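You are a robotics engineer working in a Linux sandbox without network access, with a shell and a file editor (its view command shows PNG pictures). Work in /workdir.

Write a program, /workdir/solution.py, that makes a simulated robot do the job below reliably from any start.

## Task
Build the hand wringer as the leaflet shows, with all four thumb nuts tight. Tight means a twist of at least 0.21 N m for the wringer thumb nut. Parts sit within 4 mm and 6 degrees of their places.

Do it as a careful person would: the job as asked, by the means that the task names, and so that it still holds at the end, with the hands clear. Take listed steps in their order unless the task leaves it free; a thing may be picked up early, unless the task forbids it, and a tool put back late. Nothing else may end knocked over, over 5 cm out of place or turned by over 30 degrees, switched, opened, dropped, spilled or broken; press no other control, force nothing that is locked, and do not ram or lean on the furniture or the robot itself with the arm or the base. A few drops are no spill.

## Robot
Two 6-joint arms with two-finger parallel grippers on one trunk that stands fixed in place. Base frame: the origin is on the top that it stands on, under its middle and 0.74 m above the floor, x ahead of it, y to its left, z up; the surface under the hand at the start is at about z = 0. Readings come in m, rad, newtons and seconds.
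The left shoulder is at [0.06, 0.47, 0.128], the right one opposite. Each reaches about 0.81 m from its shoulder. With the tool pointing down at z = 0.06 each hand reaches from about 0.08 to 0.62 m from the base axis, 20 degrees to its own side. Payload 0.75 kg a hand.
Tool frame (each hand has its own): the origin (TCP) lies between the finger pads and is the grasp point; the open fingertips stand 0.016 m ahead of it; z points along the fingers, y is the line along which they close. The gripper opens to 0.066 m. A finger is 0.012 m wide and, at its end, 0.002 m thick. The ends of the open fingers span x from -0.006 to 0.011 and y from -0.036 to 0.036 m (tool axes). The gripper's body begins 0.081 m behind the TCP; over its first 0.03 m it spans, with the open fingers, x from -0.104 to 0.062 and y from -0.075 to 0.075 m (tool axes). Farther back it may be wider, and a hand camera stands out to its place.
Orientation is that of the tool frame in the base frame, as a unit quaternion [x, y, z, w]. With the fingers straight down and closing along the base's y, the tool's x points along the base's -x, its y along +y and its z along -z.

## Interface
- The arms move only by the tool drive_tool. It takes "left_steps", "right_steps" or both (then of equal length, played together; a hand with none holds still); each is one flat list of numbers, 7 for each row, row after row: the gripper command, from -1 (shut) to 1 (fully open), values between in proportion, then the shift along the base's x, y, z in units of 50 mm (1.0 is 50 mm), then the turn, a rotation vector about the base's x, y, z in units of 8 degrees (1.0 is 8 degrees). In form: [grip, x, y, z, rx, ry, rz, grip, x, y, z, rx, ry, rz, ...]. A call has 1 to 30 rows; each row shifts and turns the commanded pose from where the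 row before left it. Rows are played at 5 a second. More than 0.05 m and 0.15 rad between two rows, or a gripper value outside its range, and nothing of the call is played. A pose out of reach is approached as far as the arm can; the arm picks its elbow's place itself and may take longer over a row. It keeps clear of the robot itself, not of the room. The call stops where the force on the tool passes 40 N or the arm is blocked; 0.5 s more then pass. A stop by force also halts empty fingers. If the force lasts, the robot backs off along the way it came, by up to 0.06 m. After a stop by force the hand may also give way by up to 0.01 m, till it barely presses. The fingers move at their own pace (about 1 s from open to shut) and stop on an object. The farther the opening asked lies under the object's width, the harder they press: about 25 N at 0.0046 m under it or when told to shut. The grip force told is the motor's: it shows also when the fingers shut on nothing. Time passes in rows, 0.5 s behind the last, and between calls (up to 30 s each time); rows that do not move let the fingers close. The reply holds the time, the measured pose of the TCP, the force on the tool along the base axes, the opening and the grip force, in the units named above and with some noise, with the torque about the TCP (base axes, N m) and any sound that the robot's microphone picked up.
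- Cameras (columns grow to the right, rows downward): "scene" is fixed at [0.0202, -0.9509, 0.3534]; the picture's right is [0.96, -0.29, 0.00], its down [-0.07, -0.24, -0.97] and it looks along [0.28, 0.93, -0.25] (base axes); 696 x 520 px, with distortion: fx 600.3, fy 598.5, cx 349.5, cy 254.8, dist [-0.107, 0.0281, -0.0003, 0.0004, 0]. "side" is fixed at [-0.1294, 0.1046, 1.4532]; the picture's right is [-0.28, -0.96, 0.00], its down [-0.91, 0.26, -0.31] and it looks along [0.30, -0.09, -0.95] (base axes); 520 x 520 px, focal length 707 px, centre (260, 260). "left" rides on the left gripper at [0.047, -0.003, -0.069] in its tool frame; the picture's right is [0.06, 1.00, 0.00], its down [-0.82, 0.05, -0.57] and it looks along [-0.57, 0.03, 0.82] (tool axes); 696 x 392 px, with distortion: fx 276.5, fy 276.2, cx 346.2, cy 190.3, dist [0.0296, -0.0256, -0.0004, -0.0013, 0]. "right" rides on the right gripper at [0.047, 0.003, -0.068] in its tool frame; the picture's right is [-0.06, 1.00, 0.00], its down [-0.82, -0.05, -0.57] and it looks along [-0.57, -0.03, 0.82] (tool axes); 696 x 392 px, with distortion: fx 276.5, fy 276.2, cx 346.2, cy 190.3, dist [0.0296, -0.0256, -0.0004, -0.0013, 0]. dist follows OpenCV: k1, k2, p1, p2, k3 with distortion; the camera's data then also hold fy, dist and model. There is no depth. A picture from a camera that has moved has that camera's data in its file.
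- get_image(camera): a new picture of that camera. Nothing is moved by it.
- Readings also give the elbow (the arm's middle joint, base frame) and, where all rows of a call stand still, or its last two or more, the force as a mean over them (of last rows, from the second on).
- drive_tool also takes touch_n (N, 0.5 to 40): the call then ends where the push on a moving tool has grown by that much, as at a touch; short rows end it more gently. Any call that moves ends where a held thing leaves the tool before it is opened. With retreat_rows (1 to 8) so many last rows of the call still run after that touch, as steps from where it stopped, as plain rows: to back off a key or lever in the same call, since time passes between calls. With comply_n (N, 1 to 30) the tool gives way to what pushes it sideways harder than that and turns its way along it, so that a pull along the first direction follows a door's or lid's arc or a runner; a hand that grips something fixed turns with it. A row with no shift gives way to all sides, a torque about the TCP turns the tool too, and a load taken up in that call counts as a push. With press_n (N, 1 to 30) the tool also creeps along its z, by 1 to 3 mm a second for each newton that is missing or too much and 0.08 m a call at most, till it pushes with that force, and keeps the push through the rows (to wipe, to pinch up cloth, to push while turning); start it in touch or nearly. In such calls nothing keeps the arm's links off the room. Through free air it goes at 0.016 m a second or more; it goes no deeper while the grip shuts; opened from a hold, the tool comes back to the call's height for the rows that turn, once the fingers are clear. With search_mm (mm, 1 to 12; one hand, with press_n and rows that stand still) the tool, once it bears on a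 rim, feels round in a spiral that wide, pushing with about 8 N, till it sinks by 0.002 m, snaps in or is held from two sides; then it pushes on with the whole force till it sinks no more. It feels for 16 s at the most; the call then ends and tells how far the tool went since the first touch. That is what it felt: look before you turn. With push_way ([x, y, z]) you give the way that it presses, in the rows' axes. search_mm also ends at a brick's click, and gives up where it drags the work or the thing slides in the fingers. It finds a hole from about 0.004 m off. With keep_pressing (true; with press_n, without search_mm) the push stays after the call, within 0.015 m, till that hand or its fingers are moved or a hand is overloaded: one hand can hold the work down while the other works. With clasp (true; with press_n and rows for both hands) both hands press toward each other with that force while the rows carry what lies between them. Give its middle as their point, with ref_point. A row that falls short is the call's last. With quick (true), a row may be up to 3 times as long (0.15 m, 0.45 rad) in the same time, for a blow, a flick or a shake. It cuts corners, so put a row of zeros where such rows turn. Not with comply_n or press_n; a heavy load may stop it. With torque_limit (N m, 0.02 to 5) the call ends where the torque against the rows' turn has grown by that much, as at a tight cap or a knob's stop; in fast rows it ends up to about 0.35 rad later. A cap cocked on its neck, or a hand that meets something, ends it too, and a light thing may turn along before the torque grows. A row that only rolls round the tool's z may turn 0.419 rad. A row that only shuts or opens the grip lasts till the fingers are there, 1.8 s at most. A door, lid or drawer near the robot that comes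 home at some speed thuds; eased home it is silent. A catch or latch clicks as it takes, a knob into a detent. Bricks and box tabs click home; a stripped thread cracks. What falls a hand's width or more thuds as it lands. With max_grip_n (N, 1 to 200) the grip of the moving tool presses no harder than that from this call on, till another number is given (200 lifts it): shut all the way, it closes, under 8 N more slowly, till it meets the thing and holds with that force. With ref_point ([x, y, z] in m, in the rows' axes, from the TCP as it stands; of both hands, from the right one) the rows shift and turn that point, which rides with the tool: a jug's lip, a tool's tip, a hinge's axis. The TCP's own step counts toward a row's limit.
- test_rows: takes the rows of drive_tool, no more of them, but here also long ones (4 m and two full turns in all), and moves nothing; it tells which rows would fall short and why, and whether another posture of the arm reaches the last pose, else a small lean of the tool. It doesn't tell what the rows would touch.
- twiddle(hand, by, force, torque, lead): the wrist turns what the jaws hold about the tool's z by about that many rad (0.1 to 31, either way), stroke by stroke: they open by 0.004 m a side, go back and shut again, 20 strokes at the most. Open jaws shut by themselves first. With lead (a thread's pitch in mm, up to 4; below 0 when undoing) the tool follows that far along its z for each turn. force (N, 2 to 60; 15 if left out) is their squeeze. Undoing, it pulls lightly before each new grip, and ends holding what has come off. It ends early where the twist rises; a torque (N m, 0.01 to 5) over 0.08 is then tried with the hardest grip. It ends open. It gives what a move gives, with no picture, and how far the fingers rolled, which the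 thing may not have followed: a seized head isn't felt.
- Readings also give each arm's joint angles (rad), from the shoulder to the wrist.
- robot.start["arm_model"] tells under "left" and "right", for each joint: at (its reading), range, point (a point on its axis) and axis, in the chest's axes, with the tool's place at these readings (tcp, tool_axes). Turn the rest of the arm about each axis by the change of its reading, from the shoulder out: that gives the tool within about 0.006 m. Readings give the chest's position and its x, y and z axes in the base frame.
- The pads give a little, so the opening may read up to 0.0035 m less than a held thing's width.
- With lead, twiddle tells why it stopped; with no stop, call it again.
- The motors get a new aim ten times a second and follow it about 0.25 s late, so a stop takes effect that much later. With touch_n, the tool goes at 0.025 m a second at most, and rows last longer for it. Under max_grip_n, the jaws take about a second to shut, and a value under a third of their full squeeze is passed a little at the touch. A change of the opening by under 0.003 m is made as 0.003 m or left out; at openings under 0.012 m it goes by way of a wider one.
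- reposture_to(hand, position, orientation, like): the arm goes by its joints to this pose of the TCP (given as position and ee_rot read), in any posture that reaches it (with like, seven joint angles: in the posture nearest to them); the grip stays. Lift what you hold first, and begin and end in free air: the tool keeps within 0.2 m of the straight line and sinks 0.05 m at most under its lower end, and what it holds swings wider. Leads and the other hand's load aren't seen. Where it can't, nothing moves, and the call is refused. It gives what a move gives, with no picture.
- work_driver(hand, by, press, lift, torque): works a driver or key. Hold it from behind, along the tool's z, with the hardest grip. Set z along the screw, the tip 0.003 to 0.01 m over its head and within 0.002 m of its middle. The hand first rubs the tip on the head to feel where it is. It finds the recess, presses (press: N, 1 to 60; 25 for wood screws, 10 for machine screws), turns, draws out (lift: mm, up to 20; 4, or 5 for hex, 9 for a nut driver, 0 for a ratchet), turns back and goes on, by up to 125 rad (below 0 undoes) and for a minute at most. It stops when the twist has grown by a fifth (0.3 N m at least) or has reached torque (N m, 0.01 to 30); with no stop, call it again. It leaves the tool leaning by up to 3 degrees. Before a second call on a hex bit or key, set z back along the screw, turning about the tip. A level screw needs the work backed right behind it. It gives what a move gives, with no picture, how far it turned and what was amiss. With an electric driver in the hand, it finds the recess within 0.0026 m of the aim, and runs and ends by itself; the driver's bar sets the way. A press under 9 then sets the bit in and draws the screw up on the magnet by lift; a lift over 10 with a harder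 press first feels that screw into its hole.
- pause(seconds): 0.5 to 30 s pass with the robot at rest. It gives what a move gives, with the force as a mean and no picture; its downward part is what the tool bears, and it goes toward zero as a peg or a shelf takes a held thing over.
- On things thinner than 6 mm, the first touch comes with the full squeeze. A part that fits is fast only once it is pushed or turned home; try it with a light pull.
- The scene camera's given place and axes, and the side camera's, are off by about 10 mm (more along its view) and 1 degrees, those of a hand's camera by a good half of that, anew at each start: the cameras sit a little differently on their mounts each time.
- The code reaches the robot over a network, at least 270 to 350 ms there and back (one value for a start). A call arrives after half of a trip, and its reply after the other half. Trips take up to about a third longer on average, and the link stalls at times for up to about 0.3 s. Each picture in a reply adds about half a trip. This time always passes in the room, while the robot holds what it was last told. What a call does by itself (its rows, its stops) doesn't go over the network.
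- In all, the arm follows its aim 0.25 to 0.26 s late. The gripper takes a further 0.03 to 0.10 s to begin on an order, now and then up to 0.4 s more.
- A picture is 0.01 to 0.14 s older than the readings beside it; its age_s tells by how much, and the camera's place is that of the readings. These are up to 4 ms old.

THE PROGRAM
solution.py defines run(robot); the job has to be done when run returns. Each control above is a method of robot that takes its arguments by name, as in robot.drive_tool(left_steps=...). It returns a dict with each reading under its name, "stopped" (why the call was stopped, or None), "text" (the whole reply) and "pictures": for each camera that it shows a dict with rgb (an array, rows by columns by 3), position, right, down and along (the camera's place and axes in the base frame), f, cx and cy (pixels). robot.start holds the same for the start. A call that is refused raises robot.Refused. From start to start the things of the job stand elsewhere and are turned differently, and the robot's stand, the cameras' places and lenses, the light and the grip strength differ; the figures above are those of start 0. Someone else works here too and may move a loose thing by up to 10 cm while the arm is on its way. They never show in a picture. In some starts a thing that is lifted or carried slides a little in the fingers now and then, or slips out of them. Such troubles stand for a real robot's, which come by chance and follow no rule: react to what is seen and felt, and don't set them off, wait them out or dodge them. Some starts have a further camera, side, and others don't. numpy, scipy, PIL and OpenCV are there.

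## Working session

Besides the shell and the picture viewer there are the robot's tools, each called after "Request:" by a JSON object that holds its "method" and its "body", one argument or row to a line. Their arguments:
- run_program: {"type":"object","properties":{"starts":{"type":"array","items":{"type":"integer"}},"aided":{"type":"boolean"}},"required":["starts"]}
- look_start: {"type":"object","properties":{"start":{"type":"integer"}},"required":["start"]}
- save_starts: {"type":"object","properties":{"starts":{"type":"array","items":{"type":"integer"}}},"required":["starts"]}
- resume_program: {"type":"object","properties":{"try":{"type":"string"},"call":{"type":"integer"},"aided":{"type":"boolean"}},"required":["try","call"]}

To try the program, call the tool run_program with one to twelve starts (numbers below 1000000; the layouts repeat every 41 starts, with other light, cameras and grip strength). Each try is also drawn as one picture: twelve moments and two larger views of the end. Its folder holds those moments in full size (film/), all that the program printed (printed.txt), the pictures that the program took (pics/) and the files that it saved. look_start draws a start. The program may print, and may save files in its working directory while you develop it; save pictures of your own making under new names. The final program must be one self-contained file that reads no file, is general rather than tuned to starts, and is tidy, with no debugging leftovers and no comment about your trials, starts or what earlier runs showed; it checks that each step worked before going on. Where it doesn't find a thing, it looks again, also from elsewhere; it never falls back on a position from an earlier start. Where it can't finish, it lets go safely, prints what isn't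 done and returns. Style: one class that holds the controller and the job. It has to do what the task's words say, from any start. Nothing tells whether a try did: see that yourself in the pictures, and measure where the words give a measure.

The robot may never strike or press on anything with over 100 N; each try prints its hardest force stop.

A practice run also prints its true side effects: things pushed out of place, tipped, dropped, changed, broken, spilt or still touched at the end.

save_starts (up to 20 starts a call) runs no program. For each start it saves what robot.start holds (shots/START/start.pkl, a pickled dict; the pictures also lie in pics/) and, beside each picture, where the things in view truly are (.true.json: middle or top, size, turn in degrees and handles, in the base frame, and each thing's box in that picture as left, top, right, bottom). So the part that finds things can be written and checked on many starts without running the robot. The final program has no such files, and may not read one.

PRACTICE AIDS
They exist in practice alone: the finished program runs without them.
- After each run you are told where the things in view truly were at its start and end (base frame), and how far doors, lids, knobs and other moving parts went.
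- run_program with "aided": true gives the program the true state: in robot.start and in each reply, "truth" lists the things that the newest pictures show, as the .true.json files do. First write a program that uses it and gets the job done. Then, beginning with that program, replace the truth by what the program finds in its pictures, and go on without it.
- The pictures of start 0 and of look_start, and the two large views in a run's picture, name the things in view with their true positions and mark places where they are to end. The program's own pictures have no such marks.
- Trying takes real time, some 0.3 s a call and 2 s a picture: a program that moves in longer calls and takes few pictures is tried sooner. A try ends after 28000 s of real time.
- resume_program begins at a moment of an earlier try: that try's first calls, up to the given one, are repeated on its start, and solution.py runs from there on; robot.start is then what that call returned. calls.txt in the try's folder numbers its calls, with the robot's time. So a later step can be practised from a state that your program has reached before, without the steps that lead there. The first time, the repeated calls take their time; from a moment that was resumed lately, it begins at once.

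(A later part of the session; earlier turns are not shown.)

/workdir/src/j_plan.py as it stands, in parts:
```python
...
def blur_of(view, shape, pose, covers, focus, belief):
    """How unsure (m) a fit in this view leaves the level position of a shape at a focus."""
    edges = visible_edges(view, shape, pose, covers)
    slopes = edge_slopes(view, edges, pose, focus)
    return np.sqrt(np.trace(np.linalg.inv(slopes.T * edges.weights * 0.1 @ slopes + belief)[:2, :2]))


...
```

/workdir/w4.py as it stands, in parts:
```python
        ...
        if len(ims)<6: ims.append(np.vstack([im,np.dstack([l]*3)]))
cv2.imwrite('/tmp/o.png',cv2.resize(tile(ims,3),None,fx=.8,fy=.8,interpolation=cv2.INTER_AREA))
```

Request:
{"method": "run_program", "body": {
  "starts": [40,76,77,78,79,80,82,83,84,85,86,87],
  "aided": false
}}

```text
start 40: the program ran to its end; ended at 2531 s after 908 calls; force stops 0; side effects: none; picture: runs/026_start40/film.png
truly, at the start (base frame, m): drip pan middle [0.232, 0.071, 0.018], turned 166.0 degrees; drive roller middle [0.327, 0.277, 0.05], turned -90.0 degrees; pressure roller middle [0.247, 0.29, 0.05], turned -90.0 degrees; tall bearing block middle [0.469, -0.189, 0.029], turned -141.0 degrees; short bearing block middle [0.357, -0.377, 0.019], turned -7.0 degrees; tall bearing block middle [0.383, -0.25, 0.029], turned -63.0 degrees; short bearing block middle [0.215, -0.434, 0.018], turned -1.0 degrees; wringer yoke middle [0.51, 0.342, 0.019], turned 14.0 degrees; rubber buffer middle [0.172, -0.166, 0.008], turned -98.0 degrees; rubber buffer middle [0.361, -0.163, 0.019], turned 161.0 degrees; rubber buffer middle [0.301, -0.16, 0.019], turned 35.0 degrees; rubber buffer middle [0.308, -0.414, 0.019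], turned 114.0 degrees; wringer thumb nut middle [0.191, -0.325, 0.017], turned 161.0 degrees; wringer thumb nut middle [0.178, -0.029, 0.01], turned 29.0 degrees; wringer thumb nut middle [0.199, -0.237, 0.017], turned 19.0 degrees; wringer thumb nut middle [0.453, -0.352, 0.017], turned -63.0 degrees
truly, at the end (base frame, m): drip pan middle [0.423, 0.0, 0.032], turned 90.0 degrees; drive roller middle [0.424, -0.012, 0.064], turned -90.0 degrees; pressure roller middle [0.425, 0.001, 0.105], turned 90.0 degrees; tall bearing block middle [0.424, -0.097, 0.085], turned 90.0 degrees; short bearing block middle [0.425, 0.098, 0.116], turned -90.0 degrees; tall bearing block middle [0.425, 0.099, 0.085], turned -90.0 degrees; short bearing block middle [0.424, -0.097, 0.116], turned 90.0 degrees; wringer yoke middle [0.425, 0.001, 0.156], turned -90.0 degrees; rubber buffer middle [0.396, -0.098, 0.136], turned -142.0 degrees; rubber buffer middle [0.452, -0.098, 0.136], turned 127.0 degrees; rubber buffer middle [0.452, 0.099, 0.136], turned 67.0 degrees; rubber buffer middle [0.396, 0.099, 0.136], turned -22.0 degrees; wringer thumb nut middle [0.396, -0.098, 0.163], turned -95.0 degrees; wringer thumb nut middle [0.452, 0.098, 0.163], turned -170.0 degrees; wringer thumb nut middle [0.396, 0.098, 0.163], turned 171.0 degrees; wringer thumb nut middle [0.452, -0.098, 0.163], turned 61.0 degrees
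the short bearing block lies otherwise than it seemed
the rubber buffer has shifted too far in the fingers
the rubber buffer has shifted too far in the fingers
the rubber buffer lies otherwise than it seemed
the rubber buffer has shifted too far in the fingers
the rubber buffer lies otherwise than it seemed
the rubber buffer lies otherwise than it seemed
the thumb nut lies otherwise than it seemed
the fingers have strayed from a thumb nut
The wringer is built and its four thumb nuts are tight.

start 76: the program ran to its end; ended at 2462 s after 876 calls; force stops 1, the hardest at 40 N; side effects: none; picture: runs/026_start76/film.png
truly, at the start (base frame, m): drip pan middle [0.246, 0.078, 0.018], turned -95.0 degrees; drive roller middle [0.327, 0.327, 0.05], turned -90.0 degrees; pressure roller middle [0.247, 0.34, 0.05], turned -90.0 degrees; tall bearing block middle [0.208, -0.085, 0.029], turned -77.0 degrees; short bearing block middle [0.442, -0.192, 0.019], turned -91.0 degrees; tall bearing block middle [0.492, -0.418, 0.01], turned 173.0 degrees; short bearing block middle [0.353, -0.389, 0.017], turned 175.0 degrees; wringer yoke middle [0.448, 0.33, 0.019], turned -90.0 degrees; rubber buffer middle [0.456, -0.249, 0.019], turned 50.0 degrees; rubber buffer middle [0.203, -0.164, 0.019], turned -50.0 degrees; rubber buffer middle [0.278, -0.317, 0.019], turned -71.0 degrees; rubber buffer middle [0.328, -0.076, 0.019], turned 53.0 degrees; wringer thumb nut middle [0.178, -0.346, 0.01], turned -146.0 degrees; wringer thumb nut middle [0.439, -0.327, 0.017], turned 163.0 degrees; wringer thumb nut middle [0.257, -0.369, 0.017], turned -37.0 degrees; wringer thumb nut middle [0.366, -0.166, 0.017], turned 45.0 degrees
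truly, at the end (base frame, m): drip pan middle [0.429, 0.051, 0.032], turned -92.0 degrees; drive roller middle [0.427, 0.039, 0.064], turned -92.0 degrees; pressure roller middle [0.428, 0.053, 0.105], turned 89.0 degrees; tall bearing block middle [0.43, 0.15, 0.085], turned -91.0 degrees; short bearing block middle [0.425, -0.045, 0.116], turned 89.0 degrees; tall bearing block middle [0.425, -0.046, 0.085], turned -91.0 degrees; short bearing block middle [0.429, 0.15, 0.116], turned -91.0 degrees; wringer yoke middle [0.428, 0.053, 0.156], turned -91.0 degrees; rubber buffer middle [0.454, -0.046, 0.136], turned -42.0 degrees; rubber buffer middle [0.402, 0.151, 0.136], turned 109.0 degrees; rubber buffer middle [0.397, -0.044, 0.136], turned 157.0 degrees; rubber buffer middle [0.458, 0.15, 0.136], turned 3.0 degrees; wringer thumb nut middle [0.397, -0.044, 0.163], turned 84.0 degrees; wringer thumb nut middle [0.453, -0.046, 0.163], turned 28.0 degrees; wringer thumb nut middle [0.402, 0.152, 0.163], turned 19.0 degrees; wringer thumb nut middle [0.458, 0.15, 0.163], turned -45.0 degrees
the short bearing block is no longer where it was
the thumb nut lies otherwise than it seemed
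the left arm was stopped: stopped in row 2 (left hand): the force on the tool passed its limit at 40 N (the readings are from after the stop); the commanded pose is now the measured one
The wringer is built and its four thumb nuts are tight.

start 77: the program ran to its end; ended at 2638 s after 987 calls; force stops 0; side effects: none; picture: runs/026_start77/film.png
truly, at the start (base frame, m): drip pan middle [0.263, 0.05, 0.018], turned -90.0 degrees; drive roller middle [0.327, 0.327, 0.05], turned -90.0 degrees; pressure roller middle [0.247, 0.34, 0.05], turned -90.0 degrees; tall bearing block middle [0.439, -0.127, 0.029], turned 145.0 degrees; short bearing block middle [0.295, -0.087, 0.019], turned 90.0 degrees; tall bearing block middle [0.437, -0.298, 0.029], turned -150.0 degrees; short bearing block middle [0.419, -0.369, 0.019], turned 86.0 degrees; wringer yoke middle [0.448, 0.33, 0.019], turned -90.0 degrees; rubber buffer middle [0.379, -0.125, 0.019], turned 174.0 degrees; rubber buffer middle [0.407, -0.195, 0.019], turned 23.0 degrees; rubber buffer middle [0.469, -0.192, 0.019], turned 114.0 degrees; rubber buffer middle [0.164, -0.033, 0.008], turned 100.0 degrees; wringer thumb nut middle [0.365, -0.297, 0.017], turned -142.0 degrees; wringer thumb nut middle [0.312, -0.387, 0.013], turned 8.0 degrees; wringer thumb nut middle [0.215, -0.209, 0.017], turned 20.0 degrees; wringer thumb nut middle [0.178, 0.017, 0.01], turned 53.0 degrees
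truly, at the end (base frame, m): drip pan middle [0.424, 0.049, 0.032], turned -90.0 degrees; drive roller middle [0.424, 0.037, 0.064], turned -90.0 degrees; pressure roller middle [0.425, 0.049, 0.105], turned 90.0 degrees; tall bearing block middle [0.425, -0.048, 0.085], turned 90.0 degrees; short bearing block middle [0.424, 0.148, 0.116], turned 90.0 degrees; tall bearing block middle [0.424, 0.149, 0.085], turned -90.0 degrees; short bearing block middle [0.425, -0.048, 0.116], turned -90.0 degrees; wringer yoke middle [0.424, 0.05, 0.156], turned -90.0 degrees; rubber buffer middle [0.451, 0.149, 0.136], turned -158.0 degrees; rubber buffer middle [0.452, -0.048, 0.136], turned -82.0 degrees; rubber buffer middle [0.396, 0.149, 0.136], turned 113.0 degrees; rubber buffer middle [0.396, -0.047, 0.136], turned 8.0 degrees; wringer thumb nut middle [0.396, 0.148, 0.163], turned -74.0 degrees; wringer thumb nut middle [0.452, -0.047, 0.163], turned 140.0 degrees; wringer thumb nut middle [0.452, 0.149, 0.163], turned -21.0 degrees; wringer thumb nut middle [0.396, -0.048, 0.163], turned -165.0 degrees
the rubber buffer has shifted too far in the fingers
the rubber buffer is not in the fingers as it should be
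the rubber buffer has shifted too far in the fingers
the rubber buffer lies otherwise than it seemed
the thumb nut is no longer where it was
the thumb nut lies otherwise than it seemed
The wringer is built and its four thumb nuts are tight.

start 78: the program ran to its end; ended at 2581 s after 927 calls; force stops 0; side effects: none; picture: runs/026_start78/film.png
truly, at the start (base frame, m): drip pan middle [0.183, 0.044, 0.017], turned 93.0 degrees; drive roller middle [0.327, 0.327, 0.05], turned -90.0 degrees; pressure roller middle [0.247, 0.34, 0.05], turned -90.0 degrees; tall bearing block middle [0.374, -0.376, 0.029], turned 80.0 degrees; short bearing block middle [0.306, 0.048, 0.019], turned 18.0 degrees; tall bearing block middle [0.192, -0.328, 0.029], turned 156.0 degrees; short bearing block middle [0.415, -0.305, 0.019], turned 128.0 degrees; wringer yoke middle [0.448, 0.33, 0.019], turned -90.0 degrees; rubber buffer middle [0.482, -0.248, 0.019], turned -9.0 degrees; rubber buffer middle [0.43, -0.158, 0.019], turned 103.0 degrees; rubber buffer middle [0.495, -0.396, 0.008], turned -2.0 degrees; rubber buffer middle [0.294, -0.277, 0.019], turned 164.0 degrees; wringer thumb nut middle [0.282, -0.223, 0.017], turned -39.0 degrees; wringer thumb nut middle [0.21, -0.192, 0.017], turned -27.0 degrees; wringer thumb nut middle [0.369, -0.136, 0.017], turned 176.0 degrees; wringer thumb nut middle [0.364, -0.207, 0.017], turned 84.0 degrees
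truly, at the end (base frame, m): drip pan middle [0.424, 0.051, 0.032], turned -90.0 degrees; drive roller middle [0.424, 0.037, 0.064], turned -90.0 degrees; pressure roller middle [0.422, 0.05, 0.105], turned 90.0 degrees; tall bearing block middle [0.423, -0.048, 0.085], turned -90.0 degrees; short bearing block middle [0.423, 0.148, 0.116], turned 90.0 degrees; tall bearing block middle [0.423, 0.149, 0.085], turned -90.0 degrees; short bearing block middle [0.423, -0.048, 0.116], turned -90.0 degrees; wringer yoke middle [0.423, 0.051, 0.156], turned -90.0 degrees; rubber buffer middle [0.451, 0.149, 0.136], turned 167.0 degrees; rubber buffer middle [0.395, 0.149, 0.136], turned 125.0 degrees; rubber buffer middle [0.452, -0.047, 0.136], turned 173.0 degrees; rubber buffer middle [0.396, -0.047, 0.136], turned 22.0 degrees; wringer thumb nut middle [0.452, -0.047, 0.163], turned 162.0 degrees; wringer thumb nut middle [0.451, 0.149, 0.163], turned -66.0 degrees; wringer thumb nut middle [0.395, 0.149, 0.163], turned 82.0 degrees; wringer thumb nut middle [0.396, -0.047, 0.163], turned -61.0 degrees
the rubber buffer is no longer where it was
the rubber buffer has shifted too far in the fingers
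the rubber buffer has shifted too far in the fingers
The wringer is built and its four thumb nuts are tight.

start 79: the program ran to its end; ended at 2551 s after 954 calls; force stops 0; side effects: none; picture: runs/026_start79/film.png
truly, at the start (base frame, m): drip pan middle [0.263, 0.05, 0.018], turned -90.0 degrees; drive roller middle [0.327, 0.327, 0.05], turned -90.0 degrees; pressure roller middle [0.247, 0.34, 0.05], turned -90.0 degrees; tall bearing block middle [0.379, -0.218, 0.029], turned 86.0 degrees; short bearing block middle [0.175, -0.269, 0.016], turned -159.0 degrees; tall bearing block middle [0.344, -0.368, 0.029], turned 147.0 degrees; short bearing block middle [0.492, -0.325, 0.019], turned 100.0 degrees; wringer yoke middle [0.442, 0.304, 0.019], turned -85.0 degrees; rubber buffer middle [0.245, -0.323, 0.019], turned -58.0 degrees; rubber buffer middle [0.191, -0.158, 0.019], turned -27.0 degrees; rubber buffer middle [0.514, -0.366, 0.019], turned 13.0 degrees; rubber buffer middle [0.194, -0.375, 0.019], turned -15.0 degrees; wringer thumb nut middle [0.178, 0.019, 0.01], turned 31.0 degrees; wringer thumb nut middle [0.459, -0.192, 0.017], turned 10.0 degrees; wringer thumb nut middle [0.308, -0.125, 0.017], turned 3.0 degrees; wringer thumb nut middle [0.178, -0.092, 0.009], turned -159.0 degrees
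truly, at the end (base frame, m): drip pan middle [0.423, 0.049, 0.032], turned -90.0 degrees; drive roller middle [0.424, 0.037, 0.064], turned -90.0 degrees; pressure roller middle [0.424, 0.05, 0.105], turned 90.0 degrees; tall bearing block middle [0.425, -0.048, 0.085], turned -90.0 degrees; short bearing block middle [0.424, -0.048, 0.116], turned 90.0 degrees; tall bearing block middle [0.425, 0.148, 0.085], turned 90.0 degrees; short bearing block middle [0.425, 0.148, 0.116], turned -90.0 degrees; wringer yoke middle [0.425, 0.05, 0.156], turned -90.0 degrees; rubber buffer middle [0.452, -0.048, 0.136], turned 83.0 degrees; rubber buffer middle [0.452, 0.148, 0.136], turned -53.0 degrees; rubber buffer middle [0.396, -0.048, 0.136], turned -174.0 degrees; rubber buffer middle [0.396, 0.149, 0.136], turned -158.0 degrees; wringer thumb nut middle [0.396, 0.149, 0.163], turned 83.0 degrees; wringer thumb nut middle [0.396, -0.047, 0.163], turned -166.0 degrees; wringer thumb nut middle [0.452, -0.047, 0.163], turned 116.0 degrees; wringer thumb nut middle [0.452, 0.149, 0.163], turned -150.0 degrees
the short bearing block lies otherwise than it seemed
the rubber buffer has shifted too far in the fingers
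the rubber buffer has shifted too far in the fingers
the rubber buffer has shifted too far in the fingers
the left arm was stopped: stopped in row 5 (left hand): the held thing left the tool; the commanded pose is now the measured one
The wringer is built and its four thumb nuts are tight.

start 80: the program ran to its end; ended at 2397 s after 841 calls; force stops 0; side effects: none; picture: runs/026_start80/film.png
truly, at the start (base frame, m): drip pan middle [0.289, -0.067, 0.018], turned -91.0 degrees; drive roller middle [0.327, 0.277, 0.05], turned -90.0 degrees; pressure roller middle [0.247, 0.29, 0.05], turned -90.0 degrees; tall bearing block middle [0.172, -0.117, 0.026], turned 145.0 degrees; short bearing block middle [0.386, -0.362, 0.019], turned 76.0 degrees; tall bearing block middle [0.28, -0.38, 0.029], turned -80.0 degrees; short bearing block middle [0.364, -0.239, 0.019], turned 166.0 degrees; wringer yoke middle [0.519, 0.314, 0.019], turned 179.0 degrees; rubber buffer middle [0.441, -0.417, 0.019], turned -71.0 degrees; rubber buffer middle [0.485, -0.155, 0.019], turned -137.0 degrees; rubber buffer middle [0.278, -0.419, 0.019], turned -169.0 degrees; rubber buffer middle [0.416, -0.214, 0.019], turned 86.0 degrees; wringer thumb nut middle [0.249, 0.08, 0.017], turned 60.0 degrees; wringer thumb nut middle [0.178, 0.113, 0.01], turned -172.0 degrees; wringer thumb nut middle [0.208, -0.312, 0.017], turned -91.0 degrees; wringer thumb nut middle [0.475, -0.265, 0.017], turned 46.0 degrees
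truly, at the end (base frame, m): drip pan middle [0.424, -0.001, 0.032], turned -90.0 degrees; drive roller middle [0.424, -0.014, 0.064], turned -90.0 degrees; pressure roller middle [0.424, -0.001, 0.105], turned 90.0 degrees; tall bearing block middle [0.424, 0.098, 0.085], turned -90.0 degrees; short bearing block middle [0.424, 0.098, 0.116], turned -90.0 degrees; tall bearing block middle [0.423, -0.099, 0.085], turned 90.0 degrees; short bearing block middle [0.423, -0.099, 0.116], turned 90.0 degrees; wringer yoke middle [0.423, 0.0, 0.156], turned 89.0 degrees; rubber buffer middle [0.396, 0.098, 0.136], turned 113.0 degrees; rubber buffer middle [0.451, -0.098, 0.136], turned 86.0 degrees; rubber buffer middle [0.395, -0.098, 0.136], turned -158.0 degrees; rubber buffer middle [0.451, 0.098, 0.136], turned 68.0 degrees; wringer thumb nut middle [0.452, 0.097, 0.163], turned -65.0 degrees; wringer thumb nut middle [0.396, 0.098, 0.163], turned -89.0 degrees; wringer thumb nut middle [0.451, -0.099, 0.163], turned 12.0 degrees; wringer thumb nut middle [0.395, -0.098, 0.163], turned 69.0 degrees
the drip pan is no longer where it was
the rubber buffer is no longer where it was
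the rubber buffer lies otherwise than it seemed
The wringer is built and its four thumb nuts are tight.

start 82: the program ran to its end; ended at 2443 s after 872 calls; force stops 0; side effects: none; picture: runs/026_start82/film.png
truly, at the start (base frame, m): drip pan middle [0.216, 0.039, 0.018], turned -97.0 degrees; drive roller middle [0.327, 0.277, 0.05], turned -90.0 degrees; pressure roller middle [0.247, 0.29, 0.05], turned -90.0 degrees; tall bearing block middle [0.417, -0.246, 0.029], turned 103.0 degrees; short bearing block middle [0.234, -0.159, 0.019], turned 29.0 degrees; tall bearing block middle [0.407, -0.161, 0.029], turned -85.0 degrees; short bearing block middle [0.518, -0.367, 0.018], turned 108.0 degrees; wringer yoke middle [0.529, 0.318, 0.018], turned -2.0 degrees; rubber buffer middle [0.362, -0.373, 0.019], turned -178.0 degrees; rubber buffer middle [0.502, -0.183, 0.019], turned 0.0 degrees; rubber buffer middle [0.302, -0.207, 0.019], turned -171.0 degrees; rubber buffer middle [0.264, -0.424, 0.019], turned -24.0 degrees; wringer thumb nut middle [0.19, -0.235, 0.017], turned 61.0 degrees; wringer thumb nut middle [0.191, -0.332, 0.017], turned 12.0 degrees; wringer thumb nut middle [0.228, -0.086, 0.017], turned 82.0 degrees; wringer thumb nut middle [0.427, -0.427, 0.017], turned 118.0 degrees
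truly, at the end (base frame, m): drip pan middle [0.43, 0.002, 0.032], turned -94.0 degrees; drive roller middle [0.429, -0.012, 0.064], turned -93.0 degrees; pressure roller middle [0.429, 0.003, 0.105], turned 87.0 degrees; tall bearing block middle [0.434, 0.1, 0.085], turned 87.0 degrees; short bearing block middle [0.434, 0.1, 0.116], turned 87.0 degrees; tall bearing block middle [0.424, -0.096, 0.085], turned -94.0 degrees; short bearing block middle [0.423, -0.096, 0.116], turned 87.0 degrees; wringer yoke middle [0.428, 0.001, 0.156], turned -93.0 degrees; rubber buffer middle [0.451, -0.097, 0.136], turned 50.0 degrees; rubber buffer middle [0.396, -0.094, 0.136], turned 20.0 degrees; rubber buffer middle [0.462, 0.098, 0.136], turned -150.0 degrees; rubber buffer middle [0.406, 0.102, 0.136], turned -110.0 degrees; wringer thumb nut middle [0.406, 0.101, 0.163], turned -131.0 degrees; wringer thumb nut middle [0.396, -0.095, 0.163], turned 78.0 degrees; wringer thumb nut middle [0.462, 0.098, 0.163], turned 54.0 degrees; wringer thumb nut middle [0.452, -0.098, 0.163], turned 13.0 degrees
the rubber buffer has shifted too far in the fingers
the thumb nut lies otherwise than it seemed
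the base of the wringer does not show where it was
the fingers did not close on a thumb nut as they should
The wringer is built and its four thumb nuts are tight.

start 83: the program ran to its end; ended at 2332 s after 807 calls; force stops 2, the hardest at 40 N; side effects: none; picture: runs/026_start83/film.png
truly, at the start (base frame, m): drip pan middle [0.179, -0.005, 0.017], turned -38.0 degrees; drive roller middle [0.327, 0.277, 0.05], turned -90.0 degrees; pressure roller middle [0.247, 0.29, 0.05], turned -90.0 degrees; tall bearing block middle [0.532, -0.334, 0.027], turned 132.0 degrees; short bearing block middle [0.267, -0.209, 0.019], turned 60.0 degrees; tall bearing block middle [0.445, -0.339, 0.029], turned 29.0 degrees; short bearing block middle [0.339, -0.435, 0.018], turned 38.0 degrees; wringer yoke middle [0.493, 0.354, 0.019], turned 37.0 degrees; rubber buffer middle [0.402, -0.407, 0.019], turned -81.0 degrees; rubber buffer middle [0.3, -0.305, 0.019], turned 16.0 degrees; rubber buffer middle [0.454, -0.15, 0.019], turned -3.0 degrees; rubber buffer middle [0.431, -0.196, 0.019], turned -28.0 degrees; wringer thumb nut middle [0.2, -0.318, 0.017], turned 158.0 degrees; wringer thumb nut middle [0.213, -0.149, 0.017], turned -121.0 degrees; wringer thumb nut middle [0.367, -0.178, 0.017], turned -176.0 degrees; wringer thumb nut middle [0.466, -0.44, 0.009], turned 113.0 degrees
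truly, at the end (base frame, m): drip pan middle [0.425, 0.002, 0.032], turned -90.0 degrees; drive roller middle [0.424, -0.012, 0.064], turned -91.0 degrees; pressure roller middle [0.424, 0.0, 0.105], turned 89.0 degrees; tall bearing block middle [0.424, -0.097, 0.085], turned 90.0 degrees; short bearing block middle [0.425, 0.1, 0.116], turned 89.0 degrees; tall bearing block middle [0.426, 0.099, 0.085], turned 89.0 degrees; short bearing block middle [0.424, -0.097, 0.116], turned 89.0 degrees; wringer yoke middle [0.425, 0.001, 0.156], turned 89.0 degrees; rubber buffer middle [0.451, -0.097, 0.136], turned 100.0 degrees; rubber buffer middle [0.398, 0.1, 0.136], turned -126.0 degrees; rubber buffer middle [0.395, -0.096, 0.136], turned -148.0 degrees; rubber buffer middle [0.453, 0.099, 0.136], turned -41.0 degrees; wringer thumb nut middle [0.451, -0.097, 0.163], turned -76.0 degrees; wringer thumb nut middle [0.454, 0.099, 0.163], turned -81.0 degrees; wringer thumb nut middle [0.395, -0.096, 0.163], turned 57.0 degrees; wringer thumb nut middle [0.398, 0.1, 0.163], turned -98.0 degrees
the left arm was stopped: stopped in row 5 (left hand): the force on the tool passed its limit at 40 N (the readings are from after the stop); the commanded pose is now the measured one
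the left arm was stopped: stopped in row 3 (left hand): the force on the tool passed its limit at 40 N (the readings are from after the stop); the commanded pose is now the measured one
The wringer is built and its four thumb nuts are tight.

start 84: the program ran to its end; ended at 2396 s after 864 calls; force stops 0; side effects: none; picture: runs/026_start84/film.png
truly, at the start (base frame, m): drip pan middle [0.218, 0.026, 0.018], turned 61.0 degrees; drive roller middle [0.327, 0.327, 0.05], turned -90.0 degrees; pressure roller middle [0.247, 0.34, 0.05], turned -90.0 degrees; tall bearing block middle [0.527, -0.24, 0.028], turned 82.0 degrees; short bearing block middle [0.336, -0.387, 0.018], turned -171.0 degrees; tall bearing block middle [0.436, -0.109, 0.029], turned -98.0 degrees; short bearing block middle [0.39, -0.291, 0.019], turned -178.0 degrees; wringer yoke middle [0.445, 0.401, 0.019], turned 84.0 degrees; rubber buffer middle [0.358, -0.117, 0.019], turned 6.0 degrees; rubber buffer middle [0.448, -0.362, 0.019], turned -147.0 degrees; rubber buffer middle [0.376, -0.173, 0.019], turned -175.0 degrees; rubber buffer middle [0.195, -0.345, 0.019], turned 135.0 degrees; wringer thumb nut middle [0.192, -0.183, 0.017], turned -107.0 degrees; wringer thumb nut middle [0.266, -0.357, 0.017], turned 120.0 degrees; wringer thumb nut middle [0.284, -0.11, 0.017], turned -104.0 degrees; wringer thumb nut middle [0.435, -0.263, 0.017], turned 148.0 degrees
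truly, at the end (base frame, m): drip pan middle [0.424, 0.052, 0.032], turned -90.0 degrees; drive roller middle [0.424, 0.037, 0.064], turned -90.0 degrees; pressure roller middle [0.424, 0.051, 0.105], turned 90.0 degrees; tall bearing block middle [0.423, -0.048, 0.085], turned 90.0 degrees; short bearing block middle [0.424, -0.047, 0.116], turned -90.0 degrees; tall bearing block middle [0.423, 0.149, 0.085], turned -90.0 degrees; short bearing block middle [0.424, 0.149, 0.116], turned -90.0 degrees; wringer yoke middle [0.423, 0.052, 0.156], turned -90.0 degrees; rubber buffer middle [0.451, 0.149, 0.136], turned -83.0 degrees; rubber buffer middle [0.452, -0.047, 0.136], turned 97.0 degrees; rubber buffer middle [0.396, 0.148, 0.136], turned -85.0 degrees; rubber buffer middle [0.395, -0.047, 0.136], turned -37.0 degrees; wringer thumb nut middle [0.451, 0.149, 0.163], turned 5.0 degrees; wringer thumb nut middle [0.452, -0.047, 0.163], turned -30.0 degrees; wringer thumb nut middle [0.396, -0.047, 0.163], turned 10.0 degrees; wringer thumb nut middle [0.395, 0.149, 0.163], turned -159.0 degrees
the drip pan is no longer where it was
the short bearing block lies otherwise than it seemed
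the short bearing block lies otherwise than it seemed
the rubber buffer has shifted too far in the fingers
the fingers did not close on the rubber buffer as they should
the left arm was stopped: stopped in row 5 (left hand): the held thing left the tool; the commanded pose is now the measured one
The wringer is built and its four thumb nuts are tight.

start 85: the program ran to its end; ended at 2468 s after 856 calls; force stops 0; side effects: none; picture: runs/026_start85/film.png
truly, at the start (base frame, m): drip pan middle [0.229, 0.029, 0.018], turned -169.0 degrees; drive roller middle [0.327, 0.277, 0.05], turned -90.0 degrees; pressure roller middle [0.247, 0.29, 0.05], turned -90.0 degrees; tall bearing block middle [0.468, -0.171, 0.029], turned 148.0 degrees; short bearing block middle [0.257, -0.126, 0.019], turned 72.0 degrees; tall bearing block middle [0.422, -0.444, 0.027], turned 157.0 degrees; short bearing block middle [0.414, -0.329, 0.019], turned 74.0 degrees; wringer yoke middle [0.469, 0.377, 0.019], turned -114.0 degrees; rubber buffer middle [0.455, -0.277, 0.019], turned -31.0 degrees; rubber buffer middle [0.345, -0.381, 0.019], turned -95.0 degrees; rubber buffer middle [0.387, -0.155, 0.019], turned 121.0 degrees; rubber buffer middle [0.19, -0.176, 0.019], turned 152.0 degrees; wringer thumb nut middle [0.18, -0.115, 0.012], turned 44.0 degrees; wringer thumb nut middle [0.222, -0.236, 0.017], turned 82.0 degrees; wringer thumb nut middle [0.517, -0.248, 0.017], turned -107.0 degrees; wringer thumb nut middle [0.265, -0.255, 0.017], turned -179.0 degrees
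truly, at the end (base frame, m): drip pan middle [0.425, 0.0, 0.032], turned -90.0 degrees; drive roller middle [0.426, -0.013, 0.064], turned -90.0 degrees; pressure roller middle [0.425, 0.0, 0.105], turned 90.0 degrees; tall bearing block middle [0.426, 0.098, 0.085], turned -90.0 degrees; short bearing block middle [0.425, 0.098, 0.116], turned 90.0 degrees; tall bearing block middle [0.426, -0.098, 0.085], turned -90.0 degrees; short bearing block middle [0.425, -0.098, 0.116], turned -90.0 degrees; wringer yoke middle [0.426, -0.001, 0.156], turned 90.0 degrees; rubber buffer middle [0.453, -0.098, 0.136], turned 113.0 degrees; rubber buffer middle [0.398, 0.098, 0.136], turned 113.0 degrees; rubber buffer middle [0.397, -0.098, 0.136], turned 112.0 degrees; rubber buffer middle [0.453, 0.098, 0.136], turned -157.0 degrees; wringer thumb nut middle [0.453, 0.098, 0.163], turned -159.0 degrees; wringer thumb nut middle [0.397, 0.098, 0.163], turned -132.0 degrees; wringer thumb nut middle [0.397, -0.098, 0.163], turned -5.0 degrees; wringer thumb nut middle [0.453, -0.098, 0.163], turned -66.0 degrees
the right arm was stopped: stopped in row 4 (right hand): the held thing left the tool; the commanded pose is now the measured one
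the rubber buffer has shifted too far in the fingers
the left arm was stopped: stopped in row 5 (left hand): the held thing left the tool; the commanded pose is now the measured one
the base of the wringer does not show where it was
The wringer is built and its four thumb nuts are tight.

start 86: the program ran to its end; ended at 2380 s after 846 calls; force stops 0; side effects: none; picture: runs/026_start86/film.png
truly, at the start (base frame, m): drip pan middle [0.224, -0.001, 0.018], turned 172.0 degrees; drive roller middle [0.327, 0.227, 0.05], turned -90.0 degrees; pressure roller middle [0.247, 0.24, 0.05], turned -90.0 degrees; tall bearing block middle [0.242, -0.2, 0.029], turned 9.0 degrees; short bearing block middle [0.317, -0.286, 0.019], turned -92.0 degrees; tall bearing block middle [0.403, -0.519, 0.014], turned -59.0 degrees; short bearing block middle [0.488, -0.446, 0.019], turned -164.0 degrees; wringer yoke middle [0.514, 0.283, 0.019], turned 146.0 degrees; rubber buffer middle [0.201, -0.428, 0.019], turned -175.0 degrees; rubber buffer middle [0.192, -0.082, 0.019], turned -115.0 degrees; rubber buffer middle [0.479, -0.363, 0.019], turned -135.0 degrees; rubber buffer middle [0.406, -0.393, 0.019], turned -170.0 degrees; wringer thumb nut middle [0.179, -0.227, 0.012], turned 107.0 degrees; wringer thumb nut middle [0.297, -0.161, 0.017], turned -12.0 degrees; wringer thumb nut middle [0.419, -0.329, 0.017], turned 31.0 degrees; wringer thumb nut middle [0.349, -0.359, 0.017], turned 112.0 degrees
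truly, at the end (base frame, m): drip pan middle [0.421, -0.049, 0.032], turned -90.0 degrees; drive roller middle [0.423, -0.063, 0.064], turned -90.0 degrees; pressure roller middle [0.422, -0.051, 0.105], turned 90.0 degrees; tall bearing block middle [0.424, 0.048, 0.085], turned 90.0 degrees; short bearing block middle [0.424, 0.048, 0.116], turned -90.0 degrees; tall bearing block middle [0.422, -0.148, 0.085], turned 90.0 degrees; short bearing block middle [0.422, -0.148, 0.116], turned 90.0 degrees; wringer yoke middle [0.423, -0.049, 0.156], turned -90.0 degrees; rubber buffer middle [0.395, -0.148, 0.136], turned 112.0 degrees; rubber buffer middle [0.451, 0.047, 0.136], turned -53.0 degrees; rubber buffer middle [0.396, 0.047, 0.136], turned 142.0 degrees; rubber buffer middle [0.45, -0.148, 0.136], turned 8.0 degrees; wringer thumb nut middle [0.451, 0.048, 0.163], turned -60.0 degrees; wringer thumb nut middle [0.395, -0.148, 0.163], turned -130.0 degrees; wringer thumb nut middle [0.451, -0.148, 0.163], turned -76.0 degrees; wringer thumb nut middle [0.395, 0.048, 0.163], turned -32.0 degrees
the rubber buffer is no longer where it was
the fingers have strayed from a thumb nut
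The wringer is built and its four thumb nuts are tight.

start 87: the program ran to its end; ended at 4829 s after 2249 calls; force stops 0; side effects: none; picture: runs/026_start87/film.png
truly, at the start (base frame, m): drip pan middle [0.184, 0.011, 0.017], turned 118.0 degrees; drive roller middle [0.327, 0.277, 0.05], turned -90.0 degrees; pressure roller middle [0.247, 0.29, 0.05], turned -90.0 degrees; tall bearing block middle [0.412, -0.209, 0.029], turned -32.0 degrees; short bearing block middle [0.198, -0.212, 0.019], turned 178.0 degrees; tall bearing block middle [0.394, -0.421, 0.029], turned 80.0 degrees; short bearing block middle [0.522, -0.37, 0.018], turned -102.0 degrees; wringer yoke middle [0.496, 0.359, 0.019], turned 28.0 degrees; rubber buffer middle [0.335, -0.065, 0.019], turned -90.0 degrees; rubber buffer middle [0.218, -0.36, 0.019], turned -25.0 degrees; rubber buffer middle [0.371, -0.293, 0.019], turned 76.0 degrees; rubber buffer middle [0.246, -0.125, 0.019], turned 104.0 degrees; wringer thumb nut middle [0.423, -0.317, 0.017], turned -38.0 degrees; wringer thumb nut middle [0.266, -0.331, 0.017], turned -139.0 degrees; wringer thumb nut middle [0.352, -0.178, 0.017], turned 80.0 degrees; wringer thumb nut middle [0.482, -0.272, 0.017], turned 129.0 degrees
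truly, at the end (base frame, m): drip pan middle [0.424, 0.0, 0.032], turned 90.0 degrees; drive roller middle [0.424, -0.013, 0.064], turned -90.0 degrees; pressure roller middle [0.424, -0.001, 0.105], turned 90.0 degrees; tall bearing block middle [0.424, -0.099, 0.085], turned -90.0 degrees; short bearing block middle [0.424, 0.098, 0.116], turned -90.0 degrees; tall bearing block middle [0.424, 0.098, 0.085], turned -90.0 degrees; short bearing block middle [0.424, -0.099, 0.116], turned -90.0 degrees; wringer yoke middle [0.496, 0.359, 0.019], turned 28.0 degrees; rubber buffer middle [0.451, 0.098, 0.136], turned -56.0 degrees; rubber buffer middle [0.396, 0.097, 0.136], turned -128.0 degrees; rubber buffer middle [0.451, -0.098, 0.136], turned -145.0 degrees; rubber buffer middle [0.452, 0.098, 0.156], turned 113.0 degrees; wringer thumb nut middle [0.423, -0.317, 0.017], turned -38.0 degrees; wringer thumb nut middle [0.266, -0.331, 0.017], turned -139.0 degrees; wringer thumb nut middle [0.352, -0.178, 0.017], turned 80.0 degrees; wringer thumb nut middle [0.482, -0.272, 0.017], turned 129.0 degrees
the left arm was stopped: stopped in row 6 (left hand): the held thing left the tool; the commanded pose is now the measured one
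the left arm was stopped: stopped in row 4 (left hand): the held thing left the tool; the commanded pose is now the measured one
no hand can get at a drive roller
the rubber buffer has not stayed in its place
the rubber buffer has shifted too far in the fingers
there is no rubber buffer to be seen
there is no rubber buffer to be seen
there is no rubber buffer to be seen
there is no rubber buffer to be seen
there is no rubber buffer to be seen
there is no rubber buffer to be seen
there is no rubber buffer to be seen
there is no rubber buffer to be seen
there is no rubber buffer to be seen
there is no rubber buffer to be seen
there is no rubber buffer to be seen
there is no rubber buffer to be seen
there is no rubber buffer to be seen
there is no rubber buffer to be seen
there is no rubber buffer to be seen
there is no rubber buffer to be seen
the rubber buffer could not be fitted
Not done: rubber buffer: 1 not fitted; yoke: 1 not fitted; thumb nut: 4 not fitted; thumb nut: 4 not shown to be tight
```

```bash
cd /workdir && cmp solution.py <(cat src/[a-y]_*.py) && echo "solution matches src"; ls runs/026_start87 | head; ls runs/026_start87/pics | wc -l; ls runs/026_start87/pics | head -8; head -c 1500 runs/026_start87/calls.txt; echo; for s in 76 83; do echo == $s; grep -n -i 'force' runs/026_start$s/calls.txt | cut -c1-260 | head; done
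```

```text
solution matches src
calls.txt
film
film.png
pics
printed.txt
solution.py
1870
000_left.json
000_left.png
000_right.json
000_right.png
000_scene.json
000_scene.png
000_side.json
000_side.png
1 2.4 s drive_tool
2 6.7 s drive_tool
3 7.1 s get_image
4 9.9 s drive_tool
5 10.3 s get_image
6 14.6 s drive_tool
7 15.0 s get_image
8 18.1 s drive_tool
9 18.6 s get_image
10 22.7 s drive_tool
11 23.0 s get_image
12 25.9 s drive_tool
13 26.3 s get_image
14 31.5 s drive_tool
15 36.3 s drive_tool
16 36.7 s get_image
17 39.5 s drive_tool
18 39.8 s get_image
19 42.7 s drive_tool
20 43.1 s get_image
21 46.0 s drive_tool
22 46.4 s get_image
23 49.3 s drive_tool
24 49.7 s get_image
25 78.7 s drive_tool
26 79.1 s get_image
27 82.6 s drive_tool
28 83.0 s get_image
29 85.7 s drive_tool
30 86.0 s get_image
31 90.1 s drive_tool
32 90.5 s get_image
33 107.2 s drive_tool
34 108.9 s drive_tool
35 109.3 s get_image
36 125.2 s drive_tool
37 129.3 s drive_tool
38 129.7 s get_image
39 132.0 s drive_tool
40 132.3 s get_image
41 135.0 s drive_tool
42 135.4 s get_image
43 138.2 s drive_tool
44 138.6 s get_image
45 156.3 s drive_tool
46 156.8 s get_image
47 160.5 s drive_tool
48 160.9 s get_image
49 164.2 s drive_tool
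50 164.6 s get_image
51 167.0 s drive_tool
52 167.5 s get_image
53 176.4 s drive_tool
54 176.9 s get_image
55 183.2 s drive_tool
56 183.5 s get_image
57 186.3 s drive_tool
58 188.2 s drive_tool
59 189.7 s drive_tool
60 191.6 s drive_tool
61 191.9 s get_image
62 195.2 s drive_tool
63 195.5 s get_image
64 197.9 s drive_tool
65 201.6 s drive_tool
66 203.9 s drive_tool
67 206.2 s drive_tool
68 208.5 s drive_tool
69 210.8 s drive_tool
70 215.6 s drive_tool
71 217.5 s drive_tool
72 217.9 s 
== 76
== 83
```

View /workdir/runs/026_start87/film.png

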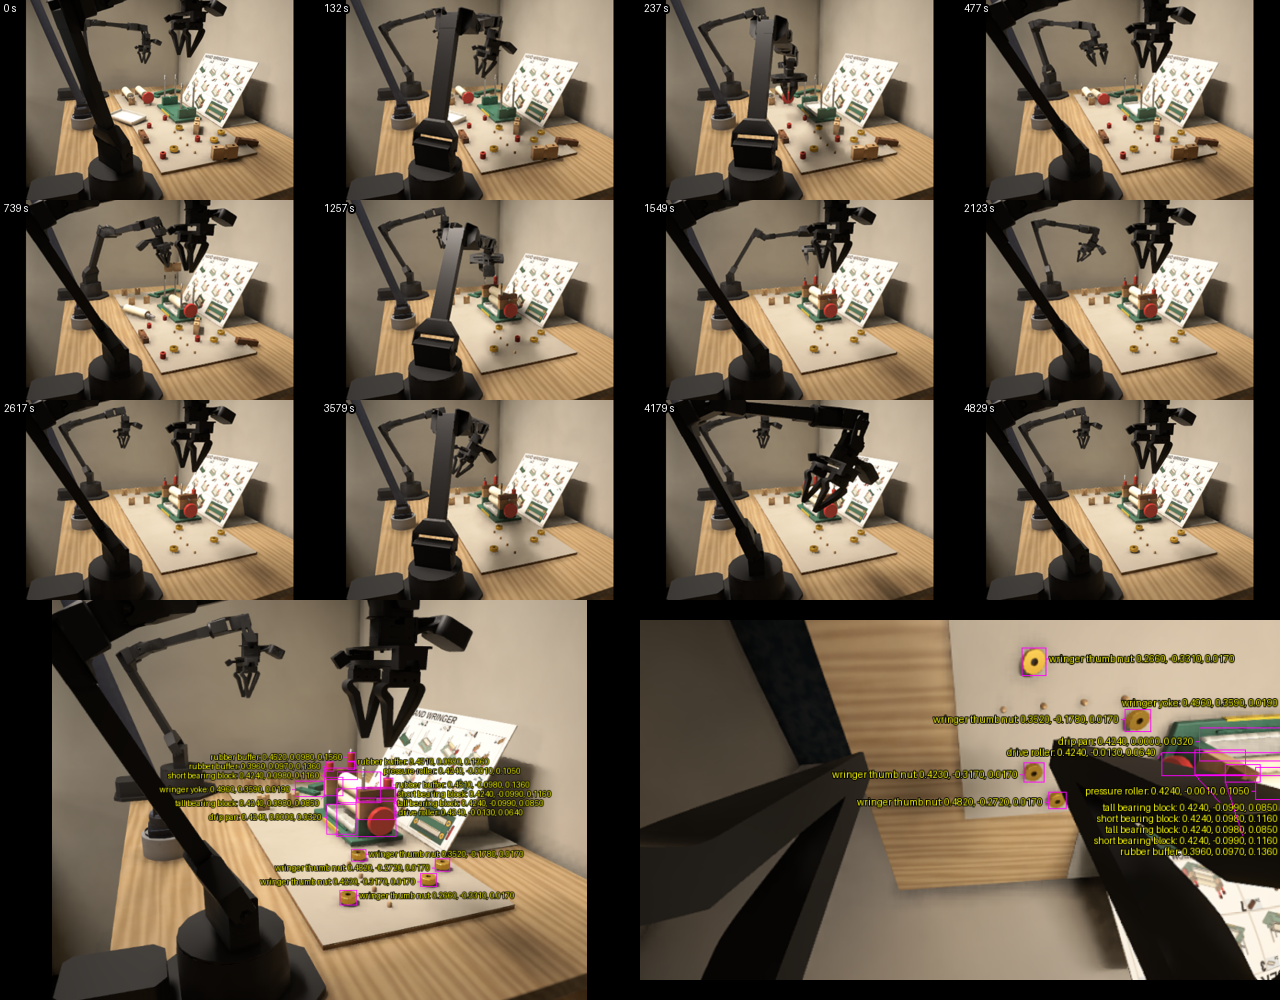

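```bash
cd /workdir && ls runs/026_start87/pics | sed -n '9,14p'; cat runs/026_start87/pics/003_*.json | head -c 700; echo; cat runs/026_start87/printed.txt | head -8; cat > ps.py <<'EOF'
"""list or tile the pictures of an unaided run: ps.py 026_87 t0 t1 [scale] -> /tmp/o.png"""
import sys,glob,json,cv2,numpy as np
run,s=sys.argv[1].split('_'); d='/workdir/runs/%s_start%s'%(run,s); t0,t1=map(float,sys.argv[2:4]); sc=float(sys.argv[4]) if len(sys.argv)>4 else .45
calls=[l.split() for l in open(d+'/calls.txt') if l[0].isdigit()]
shots=[c for c in calls if c[3]=='get_image']; files=sorted((f for f in glob.glob(d+'/pics/*.png') if not f.split('/')[-1].startswith('000_')),key=lambda f:int(f.split('/')[-1].split('_')[0]))
ims=[]
for c,f in zip(shots,files):
    if t0<=float(c[1])<=t1:
        j=json.load(open(f[:-4]+'.json')); im=cv2.resize(cv2.imread(f),None,fx=sc,fy=sc,interpolation=cv2.INTER_AREA if sc<1 else cv2.INTER_CUBIC)
        cv2.putText(im,'%s #%s t%s'%(f.split('/')[-1][:-4],c[0],c[1]),(2,12),0,.42,(0,255,255),1); ims.append(im)
        print(f.split('/')[-1][:-4],'#'+c[0],c[1],np.round(np.array(j['position'])*1e3).astype(int),end='; ')
n=max(1,int(1700//ims[0].shape[1])); ims+=[0*ims[0]]*(-len(ims)%n)
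cv2.imwrite('/tmp/o.png',np.vstack([np.hstack(ims[i:i+n]) for i in range(0,len(ims),n)])); print(len(shots),len(files))
EOF
python ps.py 026_87 1020 1260 .4
```

```text
004_right.json
004_right.png
006_right.json
006_right.png
009_right.json
009_right.png

the left arm was stopped: stopped in row 6 (left hand): the held thing left the tool; the commanded pose is now the measured one
the left arm was stopped: stopped in row 4 (left hand): the held thing left the tool; the commanded pose is now the measured one
no hand can get at a drive roller
the rubber buffer has not stayed in its place
the rubber buffer has shifted too far in the fingers
there is no rubber buffer to be seen
there is no rubber buffer to be seen
there is no rubber buffer to be seen
441_right #395 1024.0 [ 214 -210  184]; 444_right #398 1034.1 [328 -71 260]; 451_right #405 1048.1 [324 -96 211]; 455_right #409 1055.0 [326 -98 152]; 458_right #412 1061.4 [ 326 -100  238]; 463_left #416 1077.5 [340 -76 161]; 470_left #423 1091.5 [353 -77 149]; 472_left #425 1097.2 [456  99 293]; 478_left #431 1108.7 [472  97 268]; 480_left #433 1111.1 [472  97 261]; 482_left #435 1113.8 [471  98 255]; 486_left #439 1121.0 [472  98 315]; 489_left #442 1126.2 [405 106 264]; 498_left #450 1151.7 [ 244 -123  155]; 505_left #457 1165.6 [ 241 -139  150]; 507_left #459 1172.3 [454 102 295]; 513_left #465 1183.8 [450  86 267]; 515_left #467 1186.1 [450  84 257]; 517_left #469 1188.5 [448  85 255]; 523_left #474 1197.4 [451  84 307]; 526_left #477 1203.1 [406 129 255]; 529_right #480 1212.2 [ 274 -395  143]; 537_right #488 1228.3 [ 242 -373  143]; 540_right #491 1240.6 [393  88 293]; 548_right #499 1256.8 [390  72 282]; 931 931cat: 'runs/026_start87/pics/003_*.json': No such file or directory
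```

View /tmp/o.png

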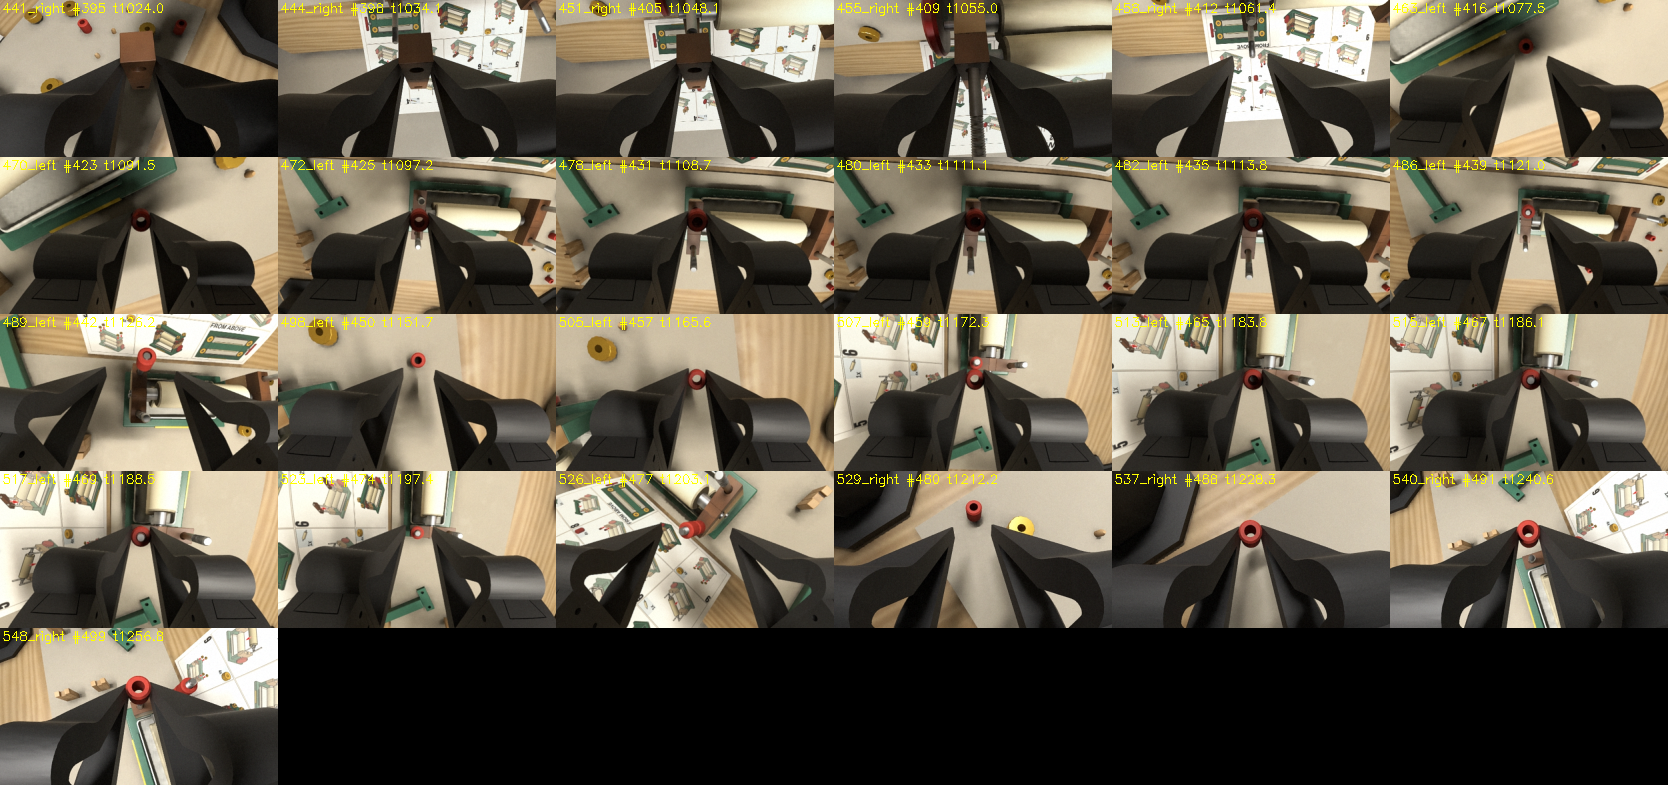

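```bash
cd /workdir && python - <<'EOF'
import cv2,numpy as np
d='runs/026_start87/pics/'
ims=[]
for n,(x,y) in (('480',(350,160)),('482',(350,160)),('486',(345,150)),('489',(365,130)),('507',(350,150)),('517',(350,160)),('523',(350,160)),('526',(350,150))):
    im=cv2.imread(d+n+'_left.png')[y-70:y+70,x-70:x+70]; im=cv2.resize((255*(im/255)**.75).astype(np.uint8),None,fx=3,fy=3,interpolation=cv2.INTER_CUBIC); cv2.putText(im,n,(3,16),0,.6,(0,255,255),2); ims.append(im)
cv2.imwrite('/tmp/o.png',np.vstack([np.hstack(ims[:4]),np.hstack(ims[4:])]))
EOF
sed -n '425,452p' runs/026_start87/calls.txt | tr '\n' ';'; ls runs/026_start87/pics/48* ; cat runs/026_start87/pics/489_left.json | head -c 900
```

```text
425 1097.2 s get_image;426 1099.2 s drive_tool;427 1101.3 s drive_tool;428 1103.7 s drive_tool;429 1106.0 s drive_tool;430 1108.3 s drive_tool;431 1108.7 s get_image;432 1110.7 s drive_tool;433 1111.1 s get_image;434 1113.5 s drive_tool;435 1113.8 s get_image;436 1115.8 s drive_tool;437 1117.3 s drive_tool;438 1120.6 s drive_tool;439 1121.0 s get_image;440 1124.1 s drive_tool;441 1125.8 s drive_tool;442 1126.2 s get_image;443 1129.0 s drive_tool;444 1133.4 s drive_tool;445 1135.9 s drive_tool;446 1137.5 s drive_tool;447 1140.4 s drive_tool;448 1149.2 s drive_tool;449 1151.3 s drive_tool;450 1151.7 s get_image;451 1154.8 s drive_tool;452 1157.1 s drive_tool;runs/026_start87/pics/480_left.json
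runs/026_start87/pics/480_left.png
runs/026_start87/pics/482_left.json
runs/026_start87/pics/482_left.png
runs/026_start87/pics/486_left.json
runs/026_start87/pics/486_left.png
runs/026_start87/pics/489_left.json
runs/026_start87/pics/489_left.png
{"position": [0.4049, 0.1056, 0.2636], "right": [-0.0298, -0.9955, 0.0908], "down": [-0.9813, 0.0119, -0.192], "along": [0.19, -0.0949, -0.9772], "f": 276.5, "cx": 346.2, "cy": 190.3, "fy": 276.2, "dist": [0.0296, -0.0256, -0.0004, -0.0013, 0], "model": "radial", "age_s": 0.049}
```

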